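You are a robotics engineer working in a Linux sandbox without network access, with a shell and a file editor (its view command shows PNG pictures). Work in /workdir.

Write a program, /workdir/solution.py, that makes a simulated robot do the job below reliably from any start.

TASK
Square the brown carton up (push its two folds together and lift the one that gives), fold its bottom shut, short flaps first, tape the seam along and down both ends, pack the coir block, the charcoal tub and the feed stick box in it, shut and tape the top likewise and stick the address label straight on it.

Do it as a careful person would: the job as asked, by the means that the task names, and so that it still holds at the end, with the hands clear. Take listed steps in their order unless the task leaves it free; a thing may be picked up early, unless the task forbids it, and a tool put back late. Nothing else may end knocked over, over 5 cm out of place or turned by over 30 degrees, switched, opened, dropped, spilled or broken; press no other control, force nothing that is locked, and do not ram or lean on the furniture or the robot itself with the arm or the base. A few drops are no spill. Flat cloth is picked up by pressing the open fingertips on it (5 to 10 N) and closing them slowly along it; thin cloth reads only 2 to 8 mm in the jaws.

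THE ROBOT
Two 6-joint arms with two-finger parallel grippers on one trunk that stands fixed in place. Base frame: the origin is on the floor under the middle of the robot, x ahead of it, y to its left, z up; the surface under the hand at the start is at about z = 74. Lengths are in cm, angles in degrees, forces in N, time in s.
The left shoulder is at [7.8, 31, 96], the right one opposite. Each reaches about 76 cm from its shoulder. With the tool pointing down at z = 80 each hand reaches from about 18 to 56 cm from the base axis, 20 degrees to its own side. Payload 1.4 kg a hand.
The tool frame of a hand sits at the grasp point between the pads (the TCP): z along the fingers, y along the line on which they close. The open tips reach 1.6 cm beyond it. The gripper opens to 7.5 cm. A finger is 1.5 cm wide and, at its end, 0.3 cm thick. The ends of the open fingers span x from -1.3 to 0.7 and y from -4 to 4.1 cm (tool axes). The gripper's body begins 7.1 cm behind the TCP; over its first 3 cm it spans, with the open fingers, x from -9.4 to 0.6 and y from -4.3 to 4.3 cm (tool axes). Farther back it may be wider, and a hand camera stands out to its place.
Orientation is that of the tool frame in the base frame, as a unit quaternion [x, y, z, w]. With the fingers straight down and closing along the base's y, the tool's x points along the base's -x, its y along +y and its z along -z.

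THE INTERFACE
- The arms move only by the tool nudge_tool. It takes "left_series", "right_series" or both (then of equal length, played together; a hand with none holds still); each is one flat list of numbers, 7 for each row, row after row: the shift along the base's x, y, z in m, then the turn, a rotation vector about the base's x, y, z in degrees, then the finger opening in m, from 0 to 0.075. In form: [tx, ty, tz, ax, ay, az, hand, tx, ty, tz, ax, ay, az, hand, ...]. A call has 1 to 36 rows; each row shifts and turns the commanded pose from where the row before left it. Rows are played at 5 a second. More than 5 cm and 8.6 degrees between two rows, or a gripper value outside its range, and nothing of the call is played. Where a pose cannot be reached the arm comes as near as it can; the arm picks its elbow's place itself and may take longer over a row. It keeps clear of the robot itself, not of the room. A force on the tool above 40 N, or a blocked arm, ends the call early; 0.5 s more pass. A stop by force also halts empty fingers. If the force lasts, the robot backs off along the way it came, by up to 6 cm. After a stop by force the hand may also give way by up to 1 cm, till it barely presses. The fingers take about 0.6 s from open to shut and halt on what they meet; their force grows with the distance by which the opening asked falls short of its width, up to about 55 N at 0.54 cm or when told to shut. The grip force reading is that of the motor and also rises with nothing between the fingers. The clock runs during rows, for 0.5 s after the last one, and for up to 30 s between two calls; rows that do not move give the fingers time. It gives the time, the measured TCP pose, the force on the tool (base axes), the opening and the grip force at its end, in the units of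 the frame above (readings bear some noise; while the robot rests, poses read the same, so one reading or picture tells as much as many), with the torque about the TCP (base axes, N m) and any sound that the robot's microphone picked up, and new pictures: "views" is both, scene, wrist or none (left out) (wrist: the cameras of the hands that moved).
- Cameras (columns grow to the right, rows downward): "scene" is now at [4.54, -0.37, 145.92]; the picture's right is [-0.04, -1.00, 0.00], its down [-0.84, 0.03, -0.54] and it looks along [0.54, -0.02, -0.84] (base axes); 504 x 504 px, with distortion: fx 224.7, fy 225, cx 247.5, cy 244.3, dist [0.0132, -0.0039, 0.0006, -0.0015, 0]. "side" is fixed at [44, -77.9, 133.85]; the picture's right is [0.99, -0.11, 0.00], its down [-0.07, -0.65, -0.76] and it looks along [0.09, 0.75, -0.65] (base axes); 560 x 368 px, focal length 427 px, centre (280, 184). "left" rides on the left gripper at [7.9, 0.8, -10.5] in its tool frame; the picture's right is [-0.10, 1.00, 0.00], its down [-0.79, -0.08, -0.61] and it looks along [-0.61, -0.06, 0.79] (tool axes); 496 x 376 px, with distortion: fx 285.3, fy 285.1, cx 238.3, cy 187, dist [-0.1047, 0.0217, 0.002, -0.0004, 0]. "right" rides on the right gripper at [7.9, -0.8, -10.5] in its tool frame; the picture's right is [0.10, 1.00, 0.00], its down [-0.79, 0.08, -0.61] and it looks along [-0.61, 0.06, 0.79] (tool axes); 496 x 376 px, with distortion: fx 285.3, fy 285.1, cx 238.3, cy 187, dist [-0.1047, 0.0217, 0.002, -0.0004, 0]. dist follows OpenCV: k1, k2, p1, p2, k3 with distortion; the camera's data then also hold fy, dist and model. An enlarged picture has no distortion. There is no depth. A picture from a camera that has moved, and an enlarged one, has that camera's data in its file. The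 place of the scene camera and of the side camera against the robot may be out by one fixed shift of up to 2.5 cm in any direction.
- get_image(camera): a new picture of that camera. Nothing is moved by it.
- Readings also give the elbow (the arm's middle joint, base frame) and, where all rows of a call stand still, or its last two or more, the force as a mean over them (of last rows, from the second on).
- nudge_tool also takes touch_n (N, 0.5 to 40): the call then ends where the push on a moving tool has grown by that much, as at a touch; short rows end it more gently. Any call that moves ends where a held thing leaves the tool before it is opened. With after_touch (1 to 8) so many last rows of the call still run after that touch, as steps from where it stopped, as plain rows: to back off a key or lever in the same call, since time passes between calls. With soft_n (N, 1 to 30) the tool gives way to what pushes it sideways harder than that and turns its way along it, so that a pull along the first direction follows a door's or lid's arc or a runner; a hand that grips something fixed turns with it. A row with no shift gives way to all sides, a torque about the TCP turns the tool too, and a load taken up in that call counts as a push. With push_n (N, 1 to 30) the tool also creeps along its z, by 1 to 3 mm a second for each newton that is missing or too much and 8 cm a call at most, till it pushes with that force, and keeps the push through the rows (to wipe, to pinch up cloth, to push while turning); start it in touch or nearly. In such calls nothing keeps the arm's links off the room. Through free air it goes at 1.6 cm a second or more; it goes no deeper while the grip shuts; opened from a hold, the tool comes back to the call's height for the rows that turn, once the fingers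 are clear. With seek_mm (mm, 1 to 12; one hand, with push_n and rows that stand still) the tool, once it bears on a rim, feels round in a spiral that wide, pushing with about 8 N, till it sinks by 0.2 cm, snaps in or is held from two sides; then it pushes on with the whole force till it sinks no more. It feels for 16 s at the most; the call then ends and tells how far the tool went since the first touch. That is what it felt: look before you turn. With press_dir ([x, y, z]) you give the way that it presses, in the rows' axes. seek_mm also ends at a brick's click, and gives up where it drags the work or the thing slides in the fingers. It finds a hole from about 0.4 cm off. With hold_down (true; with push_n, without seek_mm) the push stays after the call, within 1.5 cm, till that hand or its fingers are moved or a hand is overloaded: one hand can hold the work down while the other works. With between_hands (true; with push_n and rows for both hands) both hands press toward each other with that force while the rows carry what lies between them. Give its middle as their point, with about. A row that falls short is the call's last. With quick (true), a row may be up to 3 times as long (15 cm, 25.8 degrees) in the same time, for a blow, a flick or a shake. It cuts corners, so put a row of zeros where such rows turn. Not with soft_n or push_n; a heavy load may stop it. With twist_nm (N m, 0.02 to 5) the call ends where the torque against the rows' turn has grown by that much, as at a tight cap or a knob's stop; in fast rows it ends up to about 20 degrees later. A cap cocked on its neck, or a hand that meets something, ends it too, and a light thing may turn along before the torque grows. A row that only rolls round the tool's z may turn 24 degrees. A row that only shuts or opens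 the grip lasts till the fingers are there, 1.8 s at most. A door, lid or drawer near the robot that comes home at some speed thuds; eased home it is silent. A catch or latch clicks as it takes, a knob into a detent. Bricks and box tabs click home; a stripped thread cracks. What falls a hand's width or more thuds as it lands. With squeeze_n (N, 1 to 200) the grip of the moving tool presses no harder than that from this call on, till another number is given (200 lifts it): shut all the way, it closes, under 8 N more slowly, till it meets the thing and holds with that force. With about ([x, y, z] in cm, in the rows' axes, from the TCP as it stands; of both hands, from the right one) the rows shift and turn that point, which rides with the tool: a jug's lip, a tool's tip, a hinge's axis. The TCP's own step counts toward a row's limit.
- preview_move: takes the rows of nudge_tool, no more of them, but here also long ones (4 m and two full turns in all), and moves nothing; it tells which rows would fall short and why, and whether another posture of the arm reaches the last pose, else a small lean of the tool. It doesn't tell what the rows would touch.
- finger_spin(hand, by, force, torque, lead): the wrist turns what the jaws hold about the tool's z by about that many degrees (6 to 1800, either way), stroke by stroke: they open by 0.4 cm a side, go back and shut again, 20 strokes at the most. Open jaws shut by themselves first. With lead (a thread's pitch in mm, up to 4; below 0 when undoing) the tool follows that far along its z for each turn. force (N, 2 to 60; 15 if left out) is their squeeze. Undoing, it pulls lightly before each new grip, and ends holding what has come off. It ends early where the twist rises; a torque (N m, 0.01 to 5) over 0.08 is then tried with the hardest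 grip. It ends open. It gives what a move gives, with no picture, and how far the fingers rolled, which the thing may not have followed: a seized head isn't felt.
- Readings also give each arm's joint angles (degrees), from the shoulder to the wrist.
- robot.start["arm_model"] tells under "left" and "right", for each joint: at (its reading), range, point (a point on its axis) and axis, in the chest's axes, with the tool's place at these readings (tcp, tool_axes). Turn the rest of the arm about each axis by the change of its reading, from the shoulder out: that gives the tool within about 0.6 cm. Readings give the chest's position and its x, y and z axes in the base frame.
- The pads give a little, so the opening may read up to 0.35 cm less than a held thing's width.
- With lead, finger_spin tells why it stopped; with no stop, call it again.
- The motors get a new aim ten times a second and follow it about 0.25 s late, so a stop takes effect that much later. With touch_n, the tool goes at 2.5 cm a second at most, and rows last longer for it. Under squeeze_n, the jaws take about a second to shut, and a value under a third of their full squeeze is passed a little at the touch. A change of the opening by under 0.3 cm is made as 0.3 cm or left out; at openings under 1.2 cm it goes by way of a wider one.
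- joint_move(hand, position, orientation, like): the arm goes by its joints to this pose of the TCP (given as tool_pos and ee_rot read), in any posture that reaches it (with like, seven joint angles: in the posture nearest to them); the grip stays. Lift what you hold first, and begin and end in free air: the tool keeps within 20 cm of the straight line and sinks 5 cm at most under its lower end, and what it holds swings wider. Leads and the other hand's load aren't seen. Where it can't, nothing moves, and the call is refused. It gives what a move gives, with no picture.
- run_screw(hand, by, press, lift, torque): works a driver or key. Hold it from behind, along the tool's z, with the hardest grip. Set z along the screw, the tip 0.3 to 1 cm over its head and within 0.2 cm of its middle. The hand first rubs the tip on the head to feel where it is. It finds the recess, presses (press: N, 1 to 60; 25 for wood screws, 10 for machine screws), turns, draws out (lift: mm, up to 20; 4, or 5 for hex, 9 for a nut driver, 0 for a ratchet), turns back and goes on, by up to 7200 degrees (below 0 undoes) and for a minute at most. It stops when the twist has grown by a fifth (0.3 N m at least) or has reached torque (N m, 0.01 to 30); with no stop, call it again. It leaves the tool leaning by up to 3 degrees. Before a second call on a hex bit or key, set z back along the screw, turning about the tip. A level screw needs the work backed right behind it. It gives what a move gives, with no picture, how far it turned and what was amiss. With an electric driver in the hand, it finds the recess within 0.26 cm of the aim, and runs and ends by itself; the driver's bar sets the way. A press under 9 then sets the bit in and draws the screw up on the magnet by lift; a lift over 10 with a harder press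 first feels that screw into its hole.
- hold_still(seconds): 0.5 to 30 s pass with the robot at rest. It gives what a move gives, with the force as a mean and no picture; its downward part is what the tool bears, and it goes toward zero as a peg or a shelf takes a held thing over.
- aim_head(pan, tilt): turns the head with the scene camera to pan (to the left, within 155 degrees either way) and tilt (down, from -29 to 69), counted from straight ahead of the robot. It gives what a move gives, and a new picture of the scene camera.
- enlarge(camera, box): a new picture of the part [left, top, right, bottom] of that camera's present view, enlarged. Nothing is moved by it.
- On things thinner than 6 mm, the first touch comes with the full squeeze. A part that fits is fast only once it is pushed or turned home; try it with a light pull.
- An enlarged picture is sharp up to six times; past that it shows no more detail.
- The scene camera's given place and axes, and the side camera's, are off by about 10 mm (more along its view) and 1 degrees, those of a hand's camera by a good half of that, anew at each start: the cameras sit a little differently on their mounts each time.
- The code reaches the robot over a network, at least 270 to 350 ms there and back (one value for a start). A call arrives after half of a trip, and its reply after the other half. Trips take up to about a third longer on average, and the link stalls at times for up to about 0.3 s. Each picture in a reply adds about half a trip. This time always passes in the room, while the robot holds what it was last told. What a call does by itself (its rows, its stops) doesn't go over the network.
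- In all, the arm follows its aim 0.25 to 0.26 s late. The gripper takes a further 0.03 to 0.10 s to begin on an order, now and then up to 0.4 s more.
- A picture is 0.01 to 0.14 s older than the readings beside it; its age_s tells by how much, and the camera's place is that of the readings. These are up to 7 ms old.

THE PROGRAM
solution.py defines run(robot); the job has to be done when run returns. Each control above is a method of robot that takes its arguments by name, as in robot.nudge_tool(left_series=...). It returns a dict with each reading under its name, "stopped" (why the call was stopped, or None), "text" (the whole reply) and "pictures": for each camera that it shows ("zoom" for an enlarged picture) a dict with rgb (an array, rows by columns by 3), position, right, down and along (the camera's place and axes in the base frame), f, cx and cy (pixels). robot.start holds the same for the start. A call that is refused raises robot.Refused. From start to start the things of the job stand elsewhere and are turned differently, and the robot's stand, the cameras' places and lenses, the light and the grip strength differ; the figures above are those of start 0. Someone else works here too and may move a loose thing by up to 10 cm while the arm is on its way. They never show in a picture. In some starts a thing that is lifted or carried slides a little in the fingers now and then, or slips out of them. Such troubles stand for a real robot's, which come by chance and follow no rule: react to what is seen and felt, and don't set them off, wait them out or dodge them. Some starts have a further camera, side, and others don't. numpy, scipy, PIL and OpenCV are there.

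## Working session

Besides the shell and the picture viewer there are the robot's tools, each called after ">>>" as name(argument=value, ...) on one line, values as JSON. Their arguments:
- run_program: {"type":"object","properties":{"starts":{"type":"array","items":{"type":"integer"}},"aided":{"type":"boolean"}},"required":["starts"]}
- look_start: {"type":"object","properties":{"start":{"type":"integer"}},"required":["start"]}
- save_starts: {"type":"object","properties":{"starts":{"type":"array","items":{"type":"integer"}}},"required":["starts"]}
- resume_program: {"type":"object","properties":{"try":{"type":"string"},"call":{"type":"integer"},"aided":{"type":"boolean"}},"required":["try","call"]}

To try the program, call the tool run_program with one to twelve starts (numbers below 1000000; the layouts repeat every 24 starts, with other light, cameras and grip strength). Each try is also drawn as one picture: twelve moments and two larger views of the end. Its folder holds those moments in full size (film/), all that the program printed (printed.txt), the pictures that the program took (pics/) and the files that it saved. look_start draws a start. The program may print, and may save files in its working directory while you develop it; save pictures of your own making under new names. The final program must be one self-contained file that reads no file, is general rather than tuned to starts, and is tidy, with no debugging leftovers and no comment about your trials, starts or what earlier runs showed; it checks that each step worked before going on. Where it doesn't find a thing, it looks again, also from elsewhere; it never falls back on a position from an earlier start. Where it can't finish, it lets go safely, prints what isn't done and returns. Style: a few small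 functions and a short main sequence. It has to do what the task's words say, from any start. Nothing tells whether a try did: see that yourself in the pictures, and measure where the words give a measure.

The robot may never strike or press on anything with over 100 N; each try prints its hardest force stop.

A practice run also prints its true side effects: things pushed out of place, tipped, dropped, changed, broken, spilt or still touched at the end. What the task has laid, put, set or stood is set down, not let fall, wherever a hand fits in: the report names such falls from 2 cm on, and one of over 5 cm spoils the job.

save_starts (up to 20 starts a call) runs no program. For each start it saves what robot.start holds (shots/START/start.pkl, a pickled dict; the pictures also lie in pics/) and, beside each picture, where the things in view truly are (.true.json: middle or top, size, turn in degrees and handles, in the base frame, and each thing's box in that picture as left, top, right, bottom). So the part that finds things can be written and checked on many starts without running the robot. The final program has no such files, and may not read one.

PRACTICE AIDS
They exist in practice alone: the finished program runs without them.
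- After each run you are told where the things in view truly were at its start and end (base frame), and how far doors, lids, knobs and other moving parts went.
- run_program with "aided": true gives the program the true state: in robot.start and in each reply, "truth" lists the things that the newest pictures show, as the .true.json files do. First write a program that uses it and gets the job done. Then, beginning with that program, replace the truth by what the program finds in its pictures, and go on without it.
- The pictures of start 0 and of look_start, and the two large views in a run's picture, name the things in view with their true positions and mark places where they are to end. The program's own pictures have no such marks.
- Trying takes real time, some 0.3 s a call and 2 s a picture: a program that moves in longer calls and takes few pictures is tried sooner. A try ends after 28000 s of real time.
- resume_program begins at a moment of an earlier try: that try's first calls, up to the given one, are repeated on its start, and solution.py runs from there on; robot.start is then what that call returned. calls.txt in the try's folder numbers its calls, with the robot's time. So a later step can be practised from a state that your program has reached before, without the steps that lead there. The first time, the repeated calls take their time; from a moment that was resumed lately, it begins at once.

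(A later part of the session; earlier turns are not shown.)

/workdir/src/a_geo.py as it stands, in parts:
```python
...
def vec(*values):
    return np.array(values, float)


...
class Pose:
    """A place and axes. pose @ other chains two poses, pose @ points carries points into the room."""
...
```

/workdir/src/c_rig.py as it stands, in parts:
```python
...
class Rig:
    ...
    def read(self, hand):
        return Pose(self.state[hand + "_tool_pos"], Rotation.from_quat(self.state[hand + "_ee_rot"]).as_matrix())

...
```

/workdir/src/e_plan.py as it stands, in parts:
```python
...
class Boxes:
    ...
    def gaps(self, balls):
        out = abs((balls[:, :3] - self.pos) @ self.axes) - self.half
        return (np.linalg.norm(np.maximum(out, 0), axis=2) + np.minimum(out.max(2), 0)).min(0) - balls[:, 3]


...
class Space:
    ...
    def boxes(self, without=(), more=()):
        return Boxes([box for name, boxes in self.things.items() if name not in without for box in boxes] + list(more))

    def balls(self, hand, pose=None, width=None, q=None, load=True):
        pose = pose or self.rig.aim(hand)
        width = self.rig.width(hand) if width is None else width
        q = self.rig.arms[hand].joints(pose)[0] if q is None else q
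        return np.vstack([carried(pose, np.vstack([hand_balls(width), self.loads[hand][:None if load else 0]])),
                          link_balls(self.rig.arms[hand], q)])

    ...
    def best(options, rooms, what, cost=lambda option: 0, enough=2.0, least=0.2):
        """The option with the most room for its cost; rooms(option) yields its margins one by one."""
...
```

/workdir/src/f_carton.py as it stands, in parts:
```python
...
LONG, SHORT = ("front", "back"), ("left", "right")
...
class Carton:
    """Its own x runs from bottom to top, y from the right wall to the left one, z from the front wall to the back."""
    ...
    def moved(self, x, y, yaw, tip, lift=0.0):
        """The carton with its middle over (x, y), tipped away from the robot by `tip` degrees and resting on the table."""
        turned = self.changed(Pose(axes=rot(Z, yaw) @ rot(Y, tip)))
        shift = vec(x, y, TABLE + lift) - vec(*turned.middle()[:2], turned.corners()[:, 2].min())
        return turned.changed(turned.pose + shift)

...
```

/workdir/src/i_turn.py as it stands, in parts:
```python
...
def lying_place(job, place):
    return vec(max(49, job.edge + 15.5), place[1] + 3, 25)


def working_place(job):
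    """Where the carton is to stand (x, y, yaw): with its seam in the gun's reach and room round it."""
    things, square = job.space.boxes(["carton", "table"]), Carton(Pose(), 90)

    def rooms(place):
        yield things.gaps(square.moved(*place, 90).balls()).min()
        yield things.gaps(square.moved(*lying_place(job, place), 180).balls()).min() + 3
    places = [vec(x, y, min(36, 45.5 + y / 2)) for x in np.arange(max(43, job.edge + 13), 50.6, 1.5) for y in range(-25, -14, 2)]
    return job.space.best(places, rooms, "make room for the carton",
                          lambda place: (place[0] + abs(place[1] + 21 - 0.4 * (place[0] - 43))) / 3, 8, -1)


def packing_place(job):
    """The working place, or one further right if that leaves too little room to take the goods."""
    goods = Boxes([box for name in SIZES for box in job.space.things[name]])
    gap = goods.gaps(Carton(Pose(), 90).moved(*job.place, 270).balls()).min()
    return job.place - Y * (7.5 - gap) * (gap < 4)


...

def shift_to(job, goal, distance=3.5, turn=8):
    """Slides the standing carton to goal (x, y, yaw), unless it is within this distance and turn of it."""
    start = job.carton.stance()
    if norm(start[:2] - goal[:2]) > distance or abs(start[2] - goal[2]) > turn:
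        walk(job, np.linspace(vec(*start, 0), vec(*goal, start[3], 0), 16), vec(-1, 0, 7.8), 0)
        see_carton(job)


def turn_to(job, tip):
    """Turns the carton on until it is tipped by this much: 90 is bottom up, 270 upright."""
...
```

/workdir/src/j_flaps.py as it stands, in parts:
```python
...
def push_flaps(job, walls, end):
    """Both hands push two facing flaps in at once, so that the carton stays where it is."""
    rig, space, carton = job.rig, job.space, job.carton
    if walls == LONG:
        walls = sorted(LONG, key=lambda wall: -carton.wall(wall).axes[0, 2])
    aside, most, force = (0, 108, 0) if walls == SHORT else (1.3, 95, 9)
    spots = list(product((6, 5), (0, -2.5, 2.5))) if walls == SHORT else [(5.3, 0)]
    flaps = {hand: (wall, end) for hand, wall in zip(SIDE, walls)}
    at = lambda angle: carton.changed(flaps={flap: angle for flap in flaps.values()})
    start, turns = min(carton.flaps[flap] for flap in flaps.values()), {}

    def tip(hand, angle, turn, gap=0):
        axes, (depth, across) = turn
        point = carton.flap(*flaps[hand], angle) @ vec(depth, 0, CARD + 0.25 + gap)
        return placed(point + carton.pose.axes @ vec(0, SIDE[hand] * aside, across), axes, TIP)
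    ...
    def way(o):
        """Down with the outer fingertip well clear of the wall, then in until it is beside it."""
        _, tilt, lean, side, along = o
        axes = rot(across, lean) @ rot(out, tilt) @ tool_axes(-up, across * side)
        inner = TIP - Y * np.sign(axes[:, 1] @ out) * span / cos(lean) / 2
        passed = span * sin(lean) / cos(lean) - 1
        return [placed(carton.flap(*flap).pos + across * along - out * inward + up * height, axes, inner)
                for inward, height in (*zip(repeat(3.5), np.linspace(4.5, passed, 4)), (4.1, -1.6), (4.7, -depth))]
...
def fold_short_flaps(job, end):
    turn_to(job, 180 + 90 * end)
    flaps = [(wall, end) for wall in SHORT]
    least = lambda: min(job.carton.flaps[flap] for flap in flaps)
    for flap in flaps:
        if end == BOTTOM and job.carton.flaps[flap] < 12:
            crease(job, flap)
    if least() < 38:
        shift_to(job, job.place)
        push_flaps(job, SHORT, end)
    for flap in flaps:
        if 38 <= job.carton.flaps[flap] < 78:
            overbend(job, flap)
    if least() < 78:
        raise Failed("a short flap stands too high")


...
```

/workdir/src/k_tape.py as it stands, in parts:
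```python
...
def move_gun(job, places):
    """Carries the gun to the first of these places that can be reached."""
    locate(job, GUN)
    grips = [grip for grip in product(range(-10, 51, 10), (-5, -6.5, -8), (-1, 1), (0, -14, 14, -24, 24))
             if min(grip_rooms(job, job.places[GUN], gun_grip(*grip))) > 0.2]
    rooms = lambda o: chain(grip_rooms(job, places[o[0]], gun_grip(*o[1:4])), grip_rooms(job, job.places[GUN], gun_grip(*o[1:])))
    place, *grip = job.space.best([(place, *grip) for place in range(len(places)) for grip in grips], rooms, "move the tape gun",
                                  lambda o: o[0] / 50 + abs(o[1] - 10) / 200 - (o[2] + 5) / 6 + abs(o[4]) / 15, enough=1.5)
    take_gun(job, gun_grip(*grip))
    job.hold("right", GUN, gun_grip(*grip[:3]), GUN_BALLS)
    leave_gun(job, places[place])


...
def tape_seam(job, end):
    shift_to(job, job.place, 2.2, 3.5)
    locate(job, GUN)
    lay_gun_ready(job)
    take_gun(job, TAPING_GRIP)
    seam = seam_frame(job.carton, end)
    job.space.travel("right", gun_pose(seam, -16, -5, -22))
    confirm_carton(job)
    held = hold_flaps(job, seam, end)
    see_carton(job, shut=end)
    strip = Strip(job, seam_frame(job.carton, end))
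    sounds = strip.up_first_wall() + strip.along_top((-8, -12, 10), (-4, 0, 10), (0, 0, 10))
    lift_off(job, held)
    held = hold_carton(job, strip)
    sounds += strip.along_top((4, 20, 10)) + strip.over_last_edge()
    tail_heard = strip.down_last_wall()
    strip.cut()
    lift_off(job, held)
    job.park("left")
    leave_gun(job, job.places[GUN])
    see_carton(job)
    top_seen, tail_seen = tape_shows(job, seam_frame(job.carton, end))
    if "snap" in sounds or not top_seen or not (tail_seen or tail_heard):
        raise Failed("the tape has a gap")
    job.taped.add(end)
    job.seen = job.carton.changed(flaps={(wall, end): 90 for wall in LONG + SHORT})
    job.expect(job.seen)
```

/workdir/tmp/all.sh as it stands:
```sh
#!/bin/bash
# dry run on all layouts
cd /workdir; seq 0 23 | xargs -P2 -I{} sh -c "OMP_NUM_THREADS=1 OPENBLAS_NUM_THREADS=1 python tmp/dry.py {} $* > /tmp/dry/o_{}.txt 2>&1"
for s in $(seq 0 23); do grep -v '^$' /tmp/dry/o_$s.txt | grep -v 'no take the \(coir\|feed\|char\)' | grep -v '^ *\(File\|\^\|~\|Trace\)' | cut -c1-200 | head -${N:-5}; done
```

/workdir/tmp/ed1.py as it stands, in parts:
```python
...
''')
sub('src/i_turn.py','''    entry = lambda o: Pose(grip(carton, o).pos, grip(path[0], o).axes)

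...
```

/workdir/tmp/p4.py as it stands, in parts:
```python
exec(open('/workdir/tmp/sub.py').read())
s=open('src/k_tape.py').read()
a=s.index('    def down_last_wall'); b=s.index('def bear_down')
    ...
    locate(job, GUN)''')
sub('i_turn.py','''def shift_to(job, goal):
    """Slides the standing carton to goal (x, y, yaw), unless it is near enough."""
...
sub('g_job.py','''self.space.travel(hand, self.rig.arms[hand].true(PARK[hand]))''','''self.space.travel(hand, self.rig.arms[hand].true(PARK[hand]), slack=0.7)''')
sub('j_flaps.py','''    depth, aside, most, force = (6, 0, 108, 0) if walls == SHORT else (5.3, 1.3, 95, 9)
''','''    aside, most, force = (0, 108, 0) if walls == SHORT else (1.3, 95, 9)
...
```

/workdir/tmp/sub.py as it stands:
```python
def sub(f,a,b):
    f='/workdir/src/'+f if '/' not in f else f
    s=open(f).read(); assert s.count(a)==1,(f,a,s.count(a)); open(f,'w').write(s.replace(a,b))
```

```bash
cd /workdir; cat > tmp/p6.py <<'EOF'
exec(open('/workdir/tmp/sub.py').read())
s=open('src/i_turn.py').read()
a=s.index('def working_place'); b=s.index('def packing_place')
s=s[:a]+'''def taping_place(place):
    """The carton turned further on the spot, so that the left hand can hold it out of the right arm's way."""
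    return vec(*place[:2], min(36, 45.5 + place[1] / 2))


def working_place(job):
    """Where the carton is to stand (x, y, yaw): with its seam in the gun's reach and room round it."""
    things, square = job.space.boxes(["carton", "table"]), Carton(Pose(), 90)

    def rooms(place):
        for stance in (place, taping_place(place)):
            yield things.gaps(square.moved(*stance, 90).balls()).min()
        yield things.gaps(square.moved(*lying_place(job, place), 180).balls()).min() + 3
    places = product(np.arange(max(43, job.edge + 13), 50.6, 1.5), range(-25, -14, 2), [28])
    return vec(*job.space.best(places, rooms, "make room for the carton",
                               lambda place: (place[0] + abs(place[1] + 21 - 0.4 * (place[0] - 43))) / 3, 8, -1))


'''+s[b:]
open('src/i_turn.py','w').write(s)
sub('k_tape.py','shift_to(job, job.place, 2.2, 3.5)','shift_to(job, taping_place(job.place), 2.2, 3.5)')
sub('j_flaps.py','(0, -2.5, 2.5)','(0, -3, 3)')
sub('j_flaps.py','''    turn_to(job, 180 + 90 * end)
    shift_to(job, job.place)
    flaps = [(wall, end) for wall in LONG]''','''    turn_to(job, 180 + 90 * end)
    shift_to(job, job.place, 3.5, 10)
    flaps = [(wall, end) for wall in LONG]''')
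sub('j_flaps.py','''        shift_to(job, job.place)
''','''        shift_to(job, job.place, 3.5, 6)
''')
sub('i_turn.py','distance=3.5, turn=8):','distance, turn):')
EOF
python tmp/p6.py; grep -n "shift_to" src/*.py; ./m 0-16 && N=3 tmp/all.sh | grep -v "DRY: load"; for s in $(seq 0 23); do echo -n "$s: "; grep -h "make room" /tmp/dry/$s/log.txt | cut -c30-60 | tr '\n' ' ';  grep -h "push a flap" /tmp/dry/$s/log.txt | grep -v " 5.3 " | sed 's/.*)) //; s/ [0-9]*s$//; s/room //' | tr '\n' '|'; grep -h "move the tape gun" /tmp/dry/$s/log.txt | sed 's/.*tape gun //; s/ [0-9]*s$//; s/room //' | tr '\n' '|' | cut -c1-90; echo; done | grep -v '^$'
```

```text
src/i_turn.py:125:def shift_to(job, goal, distance, turn):
src/j_flaps.py:112:        shift_to(job, job.place, 3.5, 6)
src/j_flaps.py:123:    shift_to(job, job.place, 3.5, 10)
src/k_tape.py:250:    shift_to(job, taping_place(job.place), 2.2, 3.5)
 0 step 16 ok troubles 0 real 36
 1 step 16 ok troubles 0 real 33
 2 step 16 ok troubles 0 real 31
 3 step 16 ok troubles 0 real 29
 4 step 16 ok troubles 0 real 38
 5 step 16 ok troubles 0 real 31
 6 step 16 ok troubles 0 real 26
 7 step 16 ok troubles 0 real 38
 8 step 16 ok troubles 0 real 38
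 9 step 16 ok troubles 0 real 28
10 step 16 ok troubles 0 real 38
11 step 16 ok troubles 0 real 40
12 step 16 ok troubles 0 real 29
13 step 16 ok troubles 0 real 30
14 step 16 ok troubles 0 real 26
15 step 16 ok troubles 0 real 28
16 step 16 ok troubles 0 real 46
17 step 16 ok troubles 0 real 32
18 step 16 ok troubles 0 real 30
19 step 16 ok troubles 0 real 36
20 step 16 ok troubles 0 real 38
21 step 16 ok troubles 0 real 48
22 step 16 ok troubles 0 real 40
23 step 16 ok troubles 0 real 51
0:  43.0 -23 28 room 9.2 0s 5 0 1.0|5 0 1.5|0 50 -5 -1 0 1.4|0 50 -5 -1 0 1.4|
1:  43.0 -23 28 room 7.6 0s 5 0 1.0|5 0 1.5|0 50 -5 -1 0 1.4|0 50 -5 -1 0 1.4|
2:  43.0 -21 28 room 10.9 0s 5 0 1.4|5 0 1.5|5 0 1.4|5 0 1.5|0 50 -5 -1 0 1.4|0 50 -5 -1 0 1.4|
3:  43.0 -21 28 room 15.2 0s 5 0 1.4|5 0 1.5|5 0 1.4|5 0 1.5|0 50 -5 -1 0 1.4|3 50 -5 -1 0 1.4|
4:  43.0 -25 28 room 6.5 0s 5 0 0.7|5 0 1.8|5 0 1.1|5 0 1.8|0 50 -5 -1 0 1.4|0 50 -5 -1 0 1.4|
5:  43.0 -21 28 room 12.0 0s 5 0 1.4|5 0 1.5|5 0 1.4|5 0 1.5|0 50 -5 -1 0 1.4|0 50 -5 -1 0 1.4|
6:  43.0 -21 28 room 6.2 0s 5 0 1.4|5 0 1.5|5 0 1.4|5 0 1.5|0 50 -5 -1 0 1.4|4 10 -5 1 0 1.5|
7:  43.0 -25 28 room 3.6 0s 5 0 0.7|5 0 1.8|5 0 1.1|5 0 1.8|1 50 -5 -1 0 1.4|0 50 -5 -1 0 1.4|
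8:  43.0 -25 28 room 4.4 0s 5 0 0.7|5 0 1.8|5 0 1.1|5 0 1.8|1 50 -5 -1 0 1.4|4 10 -5 1 0 1.8|
9:  43.0 -21 28 room 1.9 0s 5 0 1.4|5 0 1.5|5 0 1.4|5 0 1.5|0 50 -5 -1 0 1.4|0 50 -5 -1 0 1.4|
10:  43.0 -25 28 room 8.5 0s 5 0 0.7|5 0 1.8|5 0 1.1|5 0 1.8|0 50 -5 -1 0 1.4|0 50 -5 -1 0 1.4|
11:  43.0 -25 28 room 5.8 0s 5 0 0.7|5 0 1.8|5 0 1.1|5 0 1.8|0 50 -5 -1 0 1.4|4 10 -5 1 0 1.5|
12:  43.0 -21 28 room 14.6 0s 5 0 1.4|5 0 1.5|5 0 1.4|5 0 1.5|0 50 -5 -1 0 1.4|0 50 -5 -1 0 1.4|
13:  43.0 -21 28 room 4.3 0s 5 0 1.4|5 0 1.5|5 0 1.4|5 0 1.5|0 50 -5 -1 0 1.4|0 50 -5 -1 0 1.4|
14:  43.0 -21 28 room 8.9 0s 5 0 1.4|5 0 1.5|5 0 1.4|5 0 1.5|0 50 -5 -1 0 1.4|4 30 -5 1 0 1.5|
15:  43.0 -21 28 room 7.4 0s 5 0 1.4|5 0 1.5|5 0 1.4|5 0 1.5|0 50 -5 -1 0 1.4|0 50 -5 -1 0 1.4|
16:  47.5 -23 28 room 9.0 0s 5 0 0.7|5 0 1.8|0 50 -5 -1 0 1.4|4 30 -5 1 0 1.5|
17:  43.0 -21 28 room 0.3 0s 5 0 1.4|5 0 1.5|5 0 1.4|5 0 1.5|0 20 -8 -1 24 1.0|3 20 -8 -1 0 1.6|
18:  43.0 -23 28 room 8.5 0s 5 0 1.0|5 0 1.5|0 50 -5 -1 0 1.4|4 30 -5 1 0 1.5|
19:  43.0 -25 28 room 7.3 0s 5 0 0.7|5 0 1.8|5 0 1.1|5 0 1.8|0 50 -5 -1 0 1.4|0 50 -5 -1 0 1.4|
20:  47.5 -21 28 room 8.2 0s 6 -3 1.5|6 -3 1.7|0 50 -5 -1 0 1.4|0 50 -5 -1 0 1.4|
21:  47.5 -25 28 room 1.7 0s 5 0 0.7|5 0 1.7|1 50 -5 -1 0 1.4|0 50 -5 -1 0 1.4|
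22:  43.0 -25 28 room 3.8 0s 5 0 0.7|5 0 1.8|5 0 1.1|5 0 1.8|0 50 -5 -1 0 1.4|3 10 -5 1 0 1.6|
23:  47.5 -25 28 room 1.7 0s 5 0 0.7|5 0 1.7|1 50 -5 -1 0 1.4|0 50 -5 -1 0 1.4|
```

```bash
cd /workdir; python - <<'EOF'
exec(open('/workdir/tmp/sub.py').read())
sub('k_tape.py','lambda o: o[0] / 50 + abs(o[1] - 10) / 200','lambda o: o[0] / len(places) + abs(o[1] - 10) / 200')
EOF
grep -n "push a flap\|^--" /tmp/dry/0/log.txt | cut -c1-170
```

```text
1:-- 0 find the things done, call 1, t 2, real 0
3:-- 1 lay the tape gun ready done, call 10, t 23, real 1
9:-- 2 square the carton up done, call 33, t 92, real 1
12:-- 3 stand it bottom up done, call 43, t 116, real 2
15:   > push a flap in (array([ 0.2,  0.5, -0.9]), array([-0.9,  0.5,  0.1])) 5 0 room 1.0 5s
16:   > push a flap in (array([ 0.3, -0.4, -0.9]), array([-0.5, -0.8,  0.2])) 5 0 room 1.5 0s
19:-- 4 fold the bottom's short flaps done, call 79, t 207, real 10
22:   > push a flap in (array([ 0.2,  0.8, -0.5]), array([-0.4, -0.4, -0.8])) 5.3 0 room 1.9 1s
23:   > push a flap in (array([ 0.3, -0.8, -0.5]), array([-0.9,  0. , -0.5])) 5.3 0 room 1.5 1s
24:-- 5 fold the bottom's long flaps done, call 102, t 280, real 14
31:-- 6 tape the bottom done, call 164, t 411, real 16
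36:-- 7 turn the carton upright done, call 185, t 474, real 18
40:-- 8 pack the coir block done, call 210, t 532, real 20
44:-- 9 pack the feed stick box done, call 231, t 587, real 21
48:-- 10 pack the charcoal tub done, call 255, t 656, real 24
49:   > push a flap in (array([ 0. ,  0.3, -0.9]), array([-0.9, -0.5, -0.2])) 5 3 room 1.6 3s
50:   > push a flap in (array([ 0.3, -0.2, -0.9]), array([-0.7, -0.7, -0.1])) 5 3 room 1.5 0s
53:-- 11 fold the top's short flaps done, call 277, t 720, real 30
56:   > push a flap in (array([ 0. ,  0.5, -0.9]), array([-0.9, -0.4, -0.2])) 5.3 0 room 1.9 0s
57:   > push a flap in (array([ 0.6, -0.2, -0.8]), array([-0.6, -0.7, -0.3])) 5.3 0 room 1.6 0s
58:-- 12 fold the top's long flaps done, call 302, t 794, real 32
65:-- 13 tape the top done, call 364, t 925, real 35
67:-- 14 put the tape gun back done, call 373, t 946, real 35
70:-- 15 lay the label on done, call 388, t 987, real 35
72:-- 16 press the label on done, call 398, t 1038, real 36
```

```bash
cd /workdir; ./m 0-16 && python tmp/dry.py 17 | head -3; rm -rf old/src_086; cp -r src old/src_086
```

```text
17 step 16 ok troubles 0 real 29
   DRY: load 12 edge+2 from [23. 22. 84.] to [26. 12. 85.]
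```

>>> run_program(starts=[43,44,45,46,47,24,25,26,27,28,29,31], aided=true)

```text
start 43: the program ran to its end; ended at 270 s after 92 calls; force stops 0; side effects: none; picture: runs/086_start43/film.png
truly, at the start (base frame, cm): brown carton middle [42.1, -14.2, 74.2], turned -82.0 degrees; coir block middle [32.2, 3.7, 75.8], turned 1.0 degrees; brown carton inside top [37.7, -14.9, 81.8], turned -82.0 degrees; charcoal tub middle [33.3, 14.2, 76.8], turned 145.0 degrees; feed stick box middle [47.4, 9.9, 75.5], turned 81.0 degrees; address label middle [57.1, 3.8, 81.5], turned -99.0 degrees; brown carton front bottom flap middle [33.3, -15.5, 74.2], turned to 0.0 degrees (shut 90.0, open 0.0); brown carton back bottom flap middle [35.5, -30.3, 75.1], turned to 0.0 degrees (shut 90.0, open 0.0); brown carton left bottom flap middle [33.2, -12.0, 74.8], turned to 0.0 degrees (shut 90.0, open 0.0); brown carton back wall middle [44.3, -29.1, 75.1], turned to 178.0 degrees (shut 90.0, open 0.0); brown carton right bottom flap middle [36.4, -33.8, 74.4], turned to -0.0 degrees (shut 90.0, open 0.0); brown carton left wall middle [41.6, -10.7, 74.8], turned to 2.0 degrees (shut 90.0, open 0.0); brown carton right wall middle [44.8, -32.5, 74.4], turned to 2.0 degrees (shut 90.0, open 0.0); brown carton front top flap middle [50.9, -12.9, 74.2], turned to 0.0 degrees (shut 90.0, open 0.0); brown carton back top flap middle [53.0, -27.8, 75.1], turned to 0.0 degrees (shut 90.0, open 0.0); brown carton left top flap middle [50.0, -9.5, 74.8], turned to 0.0 degrees (shut 90.0, open 0.0)
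truly, at the end (base frame, cm): coir block middle [32.2, 3.7, 75.8], turned 1.0 degrees; brown carton inside top [37.7, -14.9, 81.8], turned -82.0 degrees; charcoal tub middle [33.3, 14.2, 76.8], turned 145.0 degrees; feed stick box middle [47.4, 9.9, 75.5], turned 81.0 degrees; address label middle [57.1, 3.8, 81.5], turned -99.0 degrees; green tape gun middle [45.5, -51.7, 76.9], turned 1.0 degrees; brown carton right bottom flap middle [36.4, -33.8, 74.4], turned to -0.0 degrees (shut 90.0, open 0.0); brown carton right wall middle [44.8, -32.5, 74.4], turned to 2.0 degrees (shut 90.0, open 0.0); brown carton back bottom flap middle [35.5, -30.3, 75.1], turned to 0.0 degrees (shut 90.0, open 0.0); brown carton back wall middle [44.3, -29.1, 75.1], turned to 178.0 degrees (shut 90.0, open 0.0); brown carton right top flap middle [53.2, -31.3, 74.4], turned to -0.0 degrees (shut 90.0, open 0.0); brown carton back top flap middle [53.0, -27.8, 75.1], turned to 0.0 degrees (shut 90.0, open 0.0); yellow cloth middle [74.8, -55.2, 76.5], its own corners [[81.6, -48.8, 74.1], [76.1, -57.2, 74.1], [66.6, -68.4, 74.1], [70.9, -45.9, 74.4]], 25% lying open; brown carton front bottom flap middle [33.3, -15.5, 74.2], turned to 0.0 degrees (shut 90.0, open 0.0); brown carton left bottom flap middle [33.2, -12.0, 74.8], turned to 0.0 degrees (shut 90.0, open 0.0); brown carton front top flap middle [50.9, -12.9, 74.2], turned to 0.0 degrees (shut 90.0, open 0.0)
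truly, parts that move: brown carton front bottom flap turns from 90 (shut) to 0 (open) degrees: 0 at the start, 0 to 0 on the way, 0 at the end; brown carton back bottom flap turns from 90 (shut) to 0 (open) degrees: 0 at the start, 0 to 0 on the way, 0 at the end; brown carton left bottom flap turns from 90 (shut) to 0 (open) degrees: 0 at the start, 0 to 0 on the way, 0 at the end; brown carton back wall turns from 90 (shut) to 0 (open) degrees: 178 at the start, 178 to 178 on the way, 178 at the end; brown carton right bottom flap turns from 90 (shut) to 0 (open) degrees: -0 at the start, -0 to -0 on the way, -0 at the end; brown carton left wall turns from 90 (shut) to 0 (open) degrees: 2 at the start, 2 to 2 on the way, 2 at the end; brown carton right wall turns from 90 (shut) to 0 (open) degrees: 2 at the start, 2 to 2 on the way, 2 at the end; brown carton front top flap turns from 90 (shut) to 0 (open) degrees: 0 at the start, 0 to 0 on the way, 0 at the end
step 1 FAILED Failed('gave up') troubles 6 real 420

start 44: the program ran to its end; ended at 312 s after 105 calls; force stops 0; side effects: none; picture: runs/086_start44/film.png
truly, at the start (base frame, cm): brown carton middle [45.2, -15.0, 74.2], turned -74.0 degrees; coir block middle [43.3, 3.8, 75.8], turned -6.0 degrees; brown carton inside top [40.9, -16.2, 81.8], turned -74.0 degrees; charcoal tub middle [42.6, 12.6, 76.8], turned -132.0 degrees; feed stick box middle [53.7, 10.2, 75.5], turned -98.0 degrees; address label middle [63.4, 8.7, 81.5], turned -89.0 degrees; brown carton front bottom flap middle [36.6, -17.3, 74.2], turned to 0.0 degrees (shut 90.0, open 0.0); brown carton left bottom flap middle [36.1, -13.9, 74.8], turned to 0.0 degrees (shut 90.0, open 0.0); brown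 carton back bottom flap middle [40.7, -31.8, 75.1], turned to 0.0 degrees (shut 90.0, open 0.0); brown carton left wall middle [44.3, -11.6, 74.8], turned to 2.0 degrees (shut 90.0, open 0.0); brown carton back wall middle [49.2, -29.4, 75.1], turned to 178.0 degrees (shut 90.0, open 0.0); brown carton left top flap middle [52.4, -9.3, 74.8], turned to 0.0 degrees (shut 90.0, open 0.0); brown carton front top flap middle [53.8, -12.6, 74.2], turned to 0.0 degrees (shut 90.0, open 0.0); brown carton back top flap middle [57.8, -27.0, 75.1], turned to 0.0 degrees (shut 90.0, open 0.0); green tape gun middle [56.4, -48.3, 76.9], turned 2.0 degrees
truly, at the end (base frame, cm): brown carton middle [45.2, -15.0, 74.2], turned -74.0 degrees; coir block middle [43.3, 3.8, 75.8], turned -6.0 degrees; brown carton inside top [40.9, -16.2, 81.8], turned -74.0 degrees; charcoal tub middle [42.6, 12.6, 76.8], turned -132.0 degrees; feed stick box middle [53.7, 10.2, 75.5], turned -98.0 degrees; address label middle [63.4, 8.7, 81.5], turned -89.0 degrees; green tape gun middle [57.5, -48.2, 76.9], turned 2.0 degrees; brown carton right wall middle [50.2, -32.8, 74.4], turned to 2.0 degrees (shut 90.0, open 0.0); brown carton back wall middle [49.2, -29.4, 75.1], turned to 178.0 degrees (shut 90.0, open 0.0); brown carton back bottom flap middle [40.7, -31.8, 75.1], turned to 0.0 degrees (shut 90.0, open 0.0); brown carton back top flap middle [57.8, -27.0, 75.1], turned to 0.0 degrees (shut 90.0, open 0.0); yellow cloth middle [84.8, -55.2, 76.5], its own corners [[91.6, -48.8, 74.1], [86.1, -57.2, 74.1], [76.6, -68.4, 74.1], [80.9, -45.9, 74.4]], 25% lying open; brown carton front bottom flap middle [36.6, -17.3, 74.2], turned to 0.0 degrees (shut 90.0, open 0.0); brown carton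 front top flap middle [53.8, -12.6, 74.2], turned to 0.0 degrees (shut 90.0, open 0.0); brown carton left wall middle [44.3, -11.6, 74.8], turned to 2.0 degrees (shut 90.0, open 0.0); brown carton left bottom flap middle [36.1, -13.9, 74.8], turned to 0.0 degrees (shut 90.0, open 0.0)
truly, parts that move: brown carton front bottom flap turns from 90 (shut) to 0 (open) degrees: 0 at the start, 0 to 0 on the way, 0 at the end; brown carton left bottom flap turns from 90 (shut) to 0 (open) degrees: 0 at the start, 0 to 0 on the way, 0 at the end; brown carton back bottom flap turns from 90 (shut) to 0 (open) degrees: 0 at the start, 0 to 0 on the way, 0 at the end; brown carton left wall turns from 90 (shut) to 0 (open) degrees: 2 at the start, 2 to 2 on the way, 2 at the end; brown carton back wall turns from 90 (shut) to 0 (open) degrees: 178 at the start, 178 to 178 on the way, 178 at the end; brown carton left top flap turns from 90 (shut) to 0 (open) degrees: 0 at the start, 0 to 0 on the way, 0 at the end; brown carton front top flap turns from 90 (shut) to 0 (open) degrees: 0 at the start, 0 to 0 on the way, 0 at the end; brown carton back top flap turns from 90 (shut) to 0 (open) degrees: 0 at the start, 0 to 0 on the way, 0 at the end
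step 1 FAILED Failed('gave up') troubles 6 real 471

start 45: the program ran to its end; ended at 286 s after 105 calls; force stops 0; side effects: none; picture: runs/086_start45/film.png
truly, at the start (base frame, cm): brown carton middle [53.0, -24.5, 74.2], turned -90.0 degrees; coir block middle [44.0, -7.0, 75.8], turned -2.0 degrees; brown carton inside top [48.5, -24.5, 81.8], turned -90.0 degrees; charcoal tub middle [38.4, 4.4, 76.8], turned -84.0 degrees; feed stick box middle [56.0, -6.4, 75.5], turned 76.0 degrees; address label middle [64.5, -3.0, 81.5], turned -90.0 degrees; brown carton front bottom flap middle [44.1, -24.5, 74.2], turned to 0.0 degrees (shut 90.0, open 0.0); brown carton left bottom flap middle [44.5, -21.0, 74.8], turned to 0.0 degrees (shut 90.0, open 0.0); brown carton back bottom flap middle [44.1, -39.5, 75.1], turned to 0.0 degrees (shut 90.0, open 0.0); brown carton right bottom flap middle [44.5, -43.0, 74.4], turned to -0.0 degrees (shut 90.0, open 0.0); brown carton left wall middle [53.0, -21.0, 74.8], turned to 2.0 degrees (shut 90.0, open 0.0); brown carton back wall middle [53.0, -39.5, 75.1], turned to 178.0 degrees (shut 90.0, open 0.0); brown carton left top flap middle [61.5, -21.0, 74.8], turned to 0.0 degrees (shut 90.0, open 0.0); brown carton front top flap middle [61.9, -24.5, 74.2], turned to 0.0 degrees (shut 90.0, open 0.0); brown carton back top flap middle [61.9, -39.5, 75.1], turned to 0.0 degrees (shut 90.0, open 0.0); green tape gun middle [54.7, -60.2, 76.9], turned 4.0 degrees
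truly, at the end (base frame, cm): brown carton middle [53.0, -24.5, 74.2], turned -90.0 degrees; coir block middle [44.0, -7.0, 75.8], turned -2.0 degrees; brown carton inside top [48.5, -24.5, 81.8], turned -90.0 degrees; charcoal tub middle [38.4, 4.4, 76.8], turned -84.0 degrees; feed stick box middle [56.0, -6.4, 75.5], turned 76.0 degrees; address label middle [64.5, -3.0, 81.5], turned -90.0 degrees; green tape gun middle [54.7, -60.2, 76.9], turned 4.0 degrees; brown carton right wall middle [53.0, -43.0, 74.4], turned to 2.0 degrees (shut 90.0, open 0.0); brown carton right bottom flap middle [44.5, -43.0, 74.4], turned to -0.0 degrees (shut 90.0, open 0.0); brown carton back wall middle [53.0, -39.5, 75.1], turned to 178.0 degrees (shut 90.0, open 0.0); brown carton back bottom flap middle [44.1, -39.5, 75.1], turned to 0.0 degrees (shut 90.0, open 0.0); brown carton back top flap middle [61.9, -39.5, 75.1], turned to 0.0 degrees (shut 90.0, open 0.0); yellow cloth middle [84.8, -65.2, 76.5], its own corners [[91.6, -58.8, 74.1], [86.1, -67.2, 74.1], [76.6, -78.4, 74.1], [80.9, -55.9, 74.4]], 25% lying open; brown carton front bottom flap middle [44.1, -24.5, 74.2], turned to 0.0 degrees (shut 90.0, open 0.0); brown carton front top flap middle [61.9, -24.5, 74.2], turned to 0.0 degrees (shut 90.0, open 0.0); brown carton left wall middle [53.0, -21.0, 74.8], turned to 2.0 degrees (shut 90.0, open 0.0)
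truly, parts that move: brown carton front bottom flap turns from 90 (shut) to 0 (open) degrees: 0 at the start, 0 to 0 on the way, 0 at the end; brown carton left bottom flap turns from 90 (shut) to 0 (open) degrees: 0 at the start, 0 to 0 on the way, 0 at the end; brown carton back bottom flap turns from 90 (shut) to 0 (open) degrees: 0 at the start, 0 to 0 on the way, 0 at the end; brown carton right bottom flap turns from 90 (shut) to 0 (open) degrees: -0 at the start, -0 to -0 on the way, -0 at the end; brown carton left wall turns from 90 (shut) to 0 (open) degrees: 2 at the start, 2 to 2 on the way, 2 at the end; brown carton back wall turns from 90 (shut) to 0 (open) degrees: 178 at the start, 178 to 178 on the way, 178 at the end; brown carton left top flap turns from 90 (shut) to 0 (open) degrees: 0 at the start, 0 to 0 on the way, 0 at the end; brown carton front top flap turns from 90 (shut) to 0 (open) degrees: 0 at the start, 0 to 0 on the way, 0 at the end
step 1 FAILED Failed('gave up') troubles 6 real 431

start 46: the program ran to its end; ended at 1860 s after 560 calls; force stops 1, the hardest at 44 N; side effects: swap feed is still touched; swap carton left top is still touched; picture: runs/086_start46/film.png
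truly, at the start (base frame, cm): coir block middle [35.2, -0.3, 75.8], turned 81.0 degrees; brown carton inside top [35.8, -21.5, 81.8], turned -83.0 degrees; charcoal tub middle [37.1, 10.2, 76.8], turned -89.0 degrees; feed stick box middle [46.3, -1.5, 75.5], turned 116.0 degrees; address label middle [60.4, -0.5, 81.5], turned -102.0 degrees; brown carton front bottom flap middle [31.4, -22.0, 74.2], turned to 0.0 degrees (shut 90.0, open 0.0); brown carton left bottom flap middle [31.4, -18.4, 74.8], turned to 0.0 degrees (shut 90.0, open 0.0); brown carton left wall middle [39.8, -17.5, 74.8], turned to 2.0 degrees (shut 90.0, open 0.0); brown carton back bottom flap middle [33.1, -36.9, 75.1], turned to 0.0 degrees (shut 90.0, open 0.0); brown carton back wall middle [41.9, -35.8, 75.1], turned to 178.0 degrees (shut 90.0, open 0.0); brown carton left top flap middle [48.2, -16.5, 74.8], turned to 0.0 degrees (shut 90.0, open 0.0); brown carton front top flap middle [49.0, -19.9, 74.2], turned to 0.0 degrees (shut 90.0, open 0.0); brown carton right bottom flap middle [33.9, -40.3, 74.4], turned to -0.0 degrees (shut 90.0, open 0.0); brown carton right wall middle [42.3, -39.4, 74.4], turned to 2.0 degrees (shut 90.0, open 0.0); brown carton back top flap middle [50.7, -34.8, 75.1], turned to 0.0 degrees (shut 90.0, open 0.0); brown carton right top flap middle [50.8, -38.4, 74.4], turned to -0.0 degrees (shut 90.0, open 0.0)
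truly, at the end (base frame, cm): brown carton middle [50.9, -23.0, 79.8], turned -88.0 degrees; coir block middle [47.4, -25.3, 77.1], turned -89.0 degrees; brown carton inside top [43.3, -23.4, 75.3], turned -88.0 degrees; charcoal tub middle [43.2, 4.4, 76.8], turned -92.0 degrees; feed stick box middle [43.7, -29.7, 85.9], turned 94.0 degrees; address label middle [60.4, -0.5, 81.5], turned -102.0 degrees; brown carton right top flap middle [43.6, -34.3, 88.9], turned to -1.2 degrees (shut 90.0, open 0.0); brown carton back top flap middle [35.6, -23.6, 88.7], turned to 0.1 degrees (shut 90.0, open 0.0); brown carton front top flap middle [50.9, -22.5, 88.7], turned to 0.4 degrees (shut 90.0, open 0.0); brown carton right wall middle [43.6, -34.7, 80.4], turned to 87.5 degrees (shut 90.0, open 0.0); brown carton back wall middle [35.6, -24.1, 79.8], turned to 92.5 degrees (shut 90.0, open 0.0); brown carton right bottom flap middle [43.4, -31.1, 75.5], turned to 89.7 degrees (shut 90.0, open 0.0); brown carton back bottom flap middle [39.4, -24.2, 74.7], turned to 90.0 degrees (shut 90.0, open 0.0); brown carton front bottom flap middle [47.1, -23.4, 74.7], turned to 90.0 degrees (shut 90.0, open 0.0); brown carton left top flap middle [43.0, -13.7, 87.4], turned to 27.6 degrees (shut 90.0, open 0.0); brown carton left bottom flap middle [43.2, -16.4, 74.7], turned to 89.7 degrees (shut 90.0, open 0.0)
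truly, parts that move: brown carton front bottom flap turns from 90 (shut) to 0 (open) degrees: 0 at the start, -3.6 to 90.3 on the way, 90 at the end; brown carton left bottom flap turns from 90 (shut) to 0 (open) degrees: 0 at the start, 0 to 148.3 on the way, 89.7 at the end; brown carton left wall turns from 90 (shut) to 0 (open) degrees: 2 at the start, 2 to 135 on the way, 87.5 at the end; brown carton back bottom flap turns from 90 (shut) to 0 (open) degrees: 0 at the start, -17.5 to 90.3 on the way, 90 at the end; brown carton back wall turns from 90 (shut) to 0 (open) degrees: 178 at the start, 45 to 178 on the way, 92.5 at the end; brown carton left top flap turns from 90 (shut) to 0 (open) degrees: 0 at the start, 0 to 46.9 on the way, 27.6 at the end; brown carton front top flap turns from 90 (shut) to 0 (open) degrees: 0 at the start, -0.9 to 3.3 on the way, 0.4 at the end; brown carton right bottom flap turns from 90 (shut) to 0 (open) degrees: -0 at the start, -0 to 149.8 on the way, 89.7 at the end
step 9 FAILED Failed('gave up') troubles 7 real 3034

start 47: the program ran to its end; ended at 301 s after 105 calls; force stops 0; side effects: none; picture: runs/086_start47/film.png
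truly, at the start (base frame, cm): brown carton middle [53.1, -24.0, 74.2], turned -86.0 degrees; coir block middle [48.5, -7.2, 75.8], turned 0.0 degrees; brown carton inside top [48.6, -24.4, 81.8], turned -86.0 degrees; charcoal tub middle [40.3, 1.4, 76.8], turned -80.0 degrees; feed stick box middle [53.8, 1.9, 75.5], turned -166.0 degrees; address label middle [66.6, -2.1, 81.5], turned -86.0 degrees; brown carton left bottom flap middle [44.3, -21.2, 74.8], turned to 0.0 degrees (shut 90.0, open 0.0); brown carton front bottom flap middle [44.2, -24.7, 74.2], turned to 0.0 degrees (shut 90.0, open 0.0); brown carton left wall middle [52.8, -20.5, 74.8], turned to 2.0 degrees (shut 90.0, open 0.0); brown carton back bottom flap middle [45.4, -39.7, 75.1], turned to 0.0 degrees (shut 90.0, open 0.0); brown carton back wall middle [54.2, -39.0, 75.1], turned to 178.0 degrees (shut 90.0, open 0.0); brown carton left top flap middle [61.3, -19.9, 74.8], turned to 0.0 degrees (shut 90.0, open 0.0); brown carton front top flap middle [61.9, -23.3, 74.2], turned to 0.0 degrees (shut 90.0, open 0.0); brown carton back top flap middle [63.1, -38.3, 75.1], turned to 0.0 degrees (shut 90.0, open 0.0)
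truly, at the end (base frame, cm): brown carton middle [53.1, -24.0, 74.2], turned -86.0 degrees; coir block middle [48.5, -7.2, 75.8], turned 0.0 degrees; brown carton inside top [48.6, -24.4, 81.8], turned -86.0 degrees; charcoal tub middle [40.3, 1.4, 76.8], turned -80.0 degrees; feed stick box middle [53.8, 1.9, 75.5], turned -166.0 degrees; address label middle [66.6, -2.1, 81.5], turned -86.0 degrees; green tape gun middle [56.7, -60.1, 76.9], turned -4.0 degrees; brown carton right wall middle [54.5, -42.5, 74.4], turned to 2.0 degrees (shut 90.0, open 0.0); brown carton right bottom flap middle [46.1, -43.1, 74.4], turned to -0.0 degrees (shut 90.0, open 0.0); brown carton back wall middle [54.2, -39.0, 75.1], turned to 178.0 degrees (shut 90.0, open 0.0); brown carton back bottom flap middle [45.4, -39.7, 75.1], turned to 0.0 degrees (shut 90.0, open 0.0); brown carton back top flap middle [63.1, -38.3, 75.1], turned to 0.0 degrees (shut 90.0, open 0.0); yellow cloth middle [84.8, -65.2, 76.5], its own corners [[91.6, -58.8, 74.1], [86.1, -67.2, 74.1], [76.6, -78.4, 74.1], [80.9, -55.9, 74.4]], 25% lying open; brown carton front bottom flap middle [44.2, -24.7, 74.2], turned to 0.0 degrees (shut 90.0, open 0.0); brown carton front top flap middle [61.9, -23.3, 74.2], turned to 0.0 degrees (shut 90.0, open 0.0); brown carton left wall middle [52.8, -20.5, 74.8], turned to 2.0 degrees (shut 90.0, open 0.0)
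truly, parts that move: brown carton left bottom flap turns from 90 (shut) to 0 (open) degrees: 0 at the start, 0 to 0 on the way, 0 at the end; brown carton front bottom flap turns from 90 (shut) to 0 (open) degrees: 0 at the start, 0 to 0 on the way, 0 at the end; brown carton left wall turns from 90 (shut) to 0 (open) degrees: 2 at the start, 2 to 2 on the way, 2 at the end; brown carton back bottom flap turns from 90 (shut) to 0 (open) degrees: 0 at the start, 0 to 0 on the way, 0 at the end; brown carton back wall turns from 90 (shut) to 0 (open) degrees: 178 at the start, 178 to 178 on the way, 178 at the end; brown carton left top flap turns from 90 (shut) to 0 (open) degrees: 0 at the start, 0 to 0 on the way, 0 at the end; brown carton front top flap turns from 90 (shut) to 0 (open) degrees: 0 at the start, 0 to 0 on the way, 0 at the end; brown carton back top flap turns from 90 (shut) to 0 (open) degrees: 0 at the start, 0 to 0 on the way, 0 at the end
step 1 FAILED Failed('gave up') troubles 6 real 456

start 24: the program ran to its end; ended at 313 s after 106 calls; force stops 0; side effects: none; picture: runs/086_start24/film.png
truly, at the start (base frame, cm): brown carton middle [45.2, -13.7, 74.2], turned -93.0 degrees; coir block middle [48.6, 3.6, 75.8], turned 7.0 degrees; brown carton inside top [40.8, -13.5, 81.8], turned -93.0 degrees; charcoal tub middle [68.4, -2.0, 76.8], turned -6.0 degrees; feed stick box middle [50.8, 16.0, 75.5], turned -97.0 degrees; address label middle [62.9, 12.0, 81.5], turned -83.0 degrees; brown carton left bottom flap middle [36.9, -9.7, 74.8], turned to 0.0 degrees (shut 90.0, open 0.0); brown carton front bottom flap middle [36.4, -13.2, 74.2], turned to 0.0 degrees (shut 90.0, open 0.0); brown carton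 back bottom flap middle [35.5, -28.2, 75.1], turned to 0.0 degrees (shut 90.0, open 0.0); brown carton left wall middle [45.4, -10.2, 74.8], turned to 2.0 degrees (shut 90.0, open 0.0); brown carton right bottom flap middle [35.7, -31.7, 74.4], turned to -0.0 degrees (shut 90.0, open 0.0); brown carton back wall middle [44.4, -28.7, 75.1], turned to 178.0 degrees (shut 90.0, open 0.0); brown carton right wall middle [44.2, -32.2, 74.4], turned to 2.0 degrees (shut 90.0, open 0.0); brown carton left top flap middle [53.9, -10.7, 74.8], turned to 0.0 degrees (shut 90.0, open 0.0); brown carton front top flap middle [54.1, -14.2, 74.2], turned to 0.0 degrees (shut 90.0, open 0.0); brown carton back top flap middle [53.2, -29.2, 75.1], turned to 0.0 degrees (shut 90.0, open 0.0)
truly, at the end (base frame, cm): coir block middle [48.6, 3.6, 75.8], turned 7.0 degrees; brown carton inside top [40.8, -13.5, 81.8], turned -93.0 degrees; charcoal tub middle [68.4, -2.0, 76.8], turned -6.0 degrees; feed stick box middle [50.8, 16.0, 75.5], turned -97.0 degrees; address label middle [62.9, 12.0, 81.5], turned -83.0 degrees; green tape gun middle [46.9, -48.9, 76.9], turned 5.0 degrees; brown carton right wall middle [44.2, -32.2, 74.4], turned to 2.0 degrees (shut 90.0, open 0.0); brown carton right bottom flap middle [35.7, -31.7, 74.4], turned to -0.0 degrees (shut 90.0, open 0.0); brown carton back wall middle [44.4, -28.7, 75.1], turned to 178.0 degrees (shut 90.0, open 0.0); brown carton back bottom flap middle [35.5, -28.2, 75.1], turned to 0.0 degrees (shut 90.0, open 0.0); brown carton back top flap middle [53.2, -29.2, 75.1], turned to 0.0 degrees (shut 90.0, open 0.0); yellow cloth middle [79.8, -50.2, 76.5], its own corners [[86.6, -43.7, 74.1], [81.1, -52.2, 74.1],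 [71.6, -63.4, 74.1], [75.9, -40.9, 74.4]], 25% lying open; brown carton front bottom flap middle [36.4, -13.2, 74.2], turned to 0.0 degrees (shut 90.0, open 0.0); brown carton front top flap middle [54.1, -14.2, 74.2], turned to 0.0 degrees (shut 90.0, open 0.0); brown carton left wall middle [45.4, -10.2, 74.8], turned to 2.0 degrees (shut 90.0, open 0.0); brown carton left bottom flap middle [36.9, -9.7, 74.8], turned to 0.0 degrees (shut 90.0, open 0.0)
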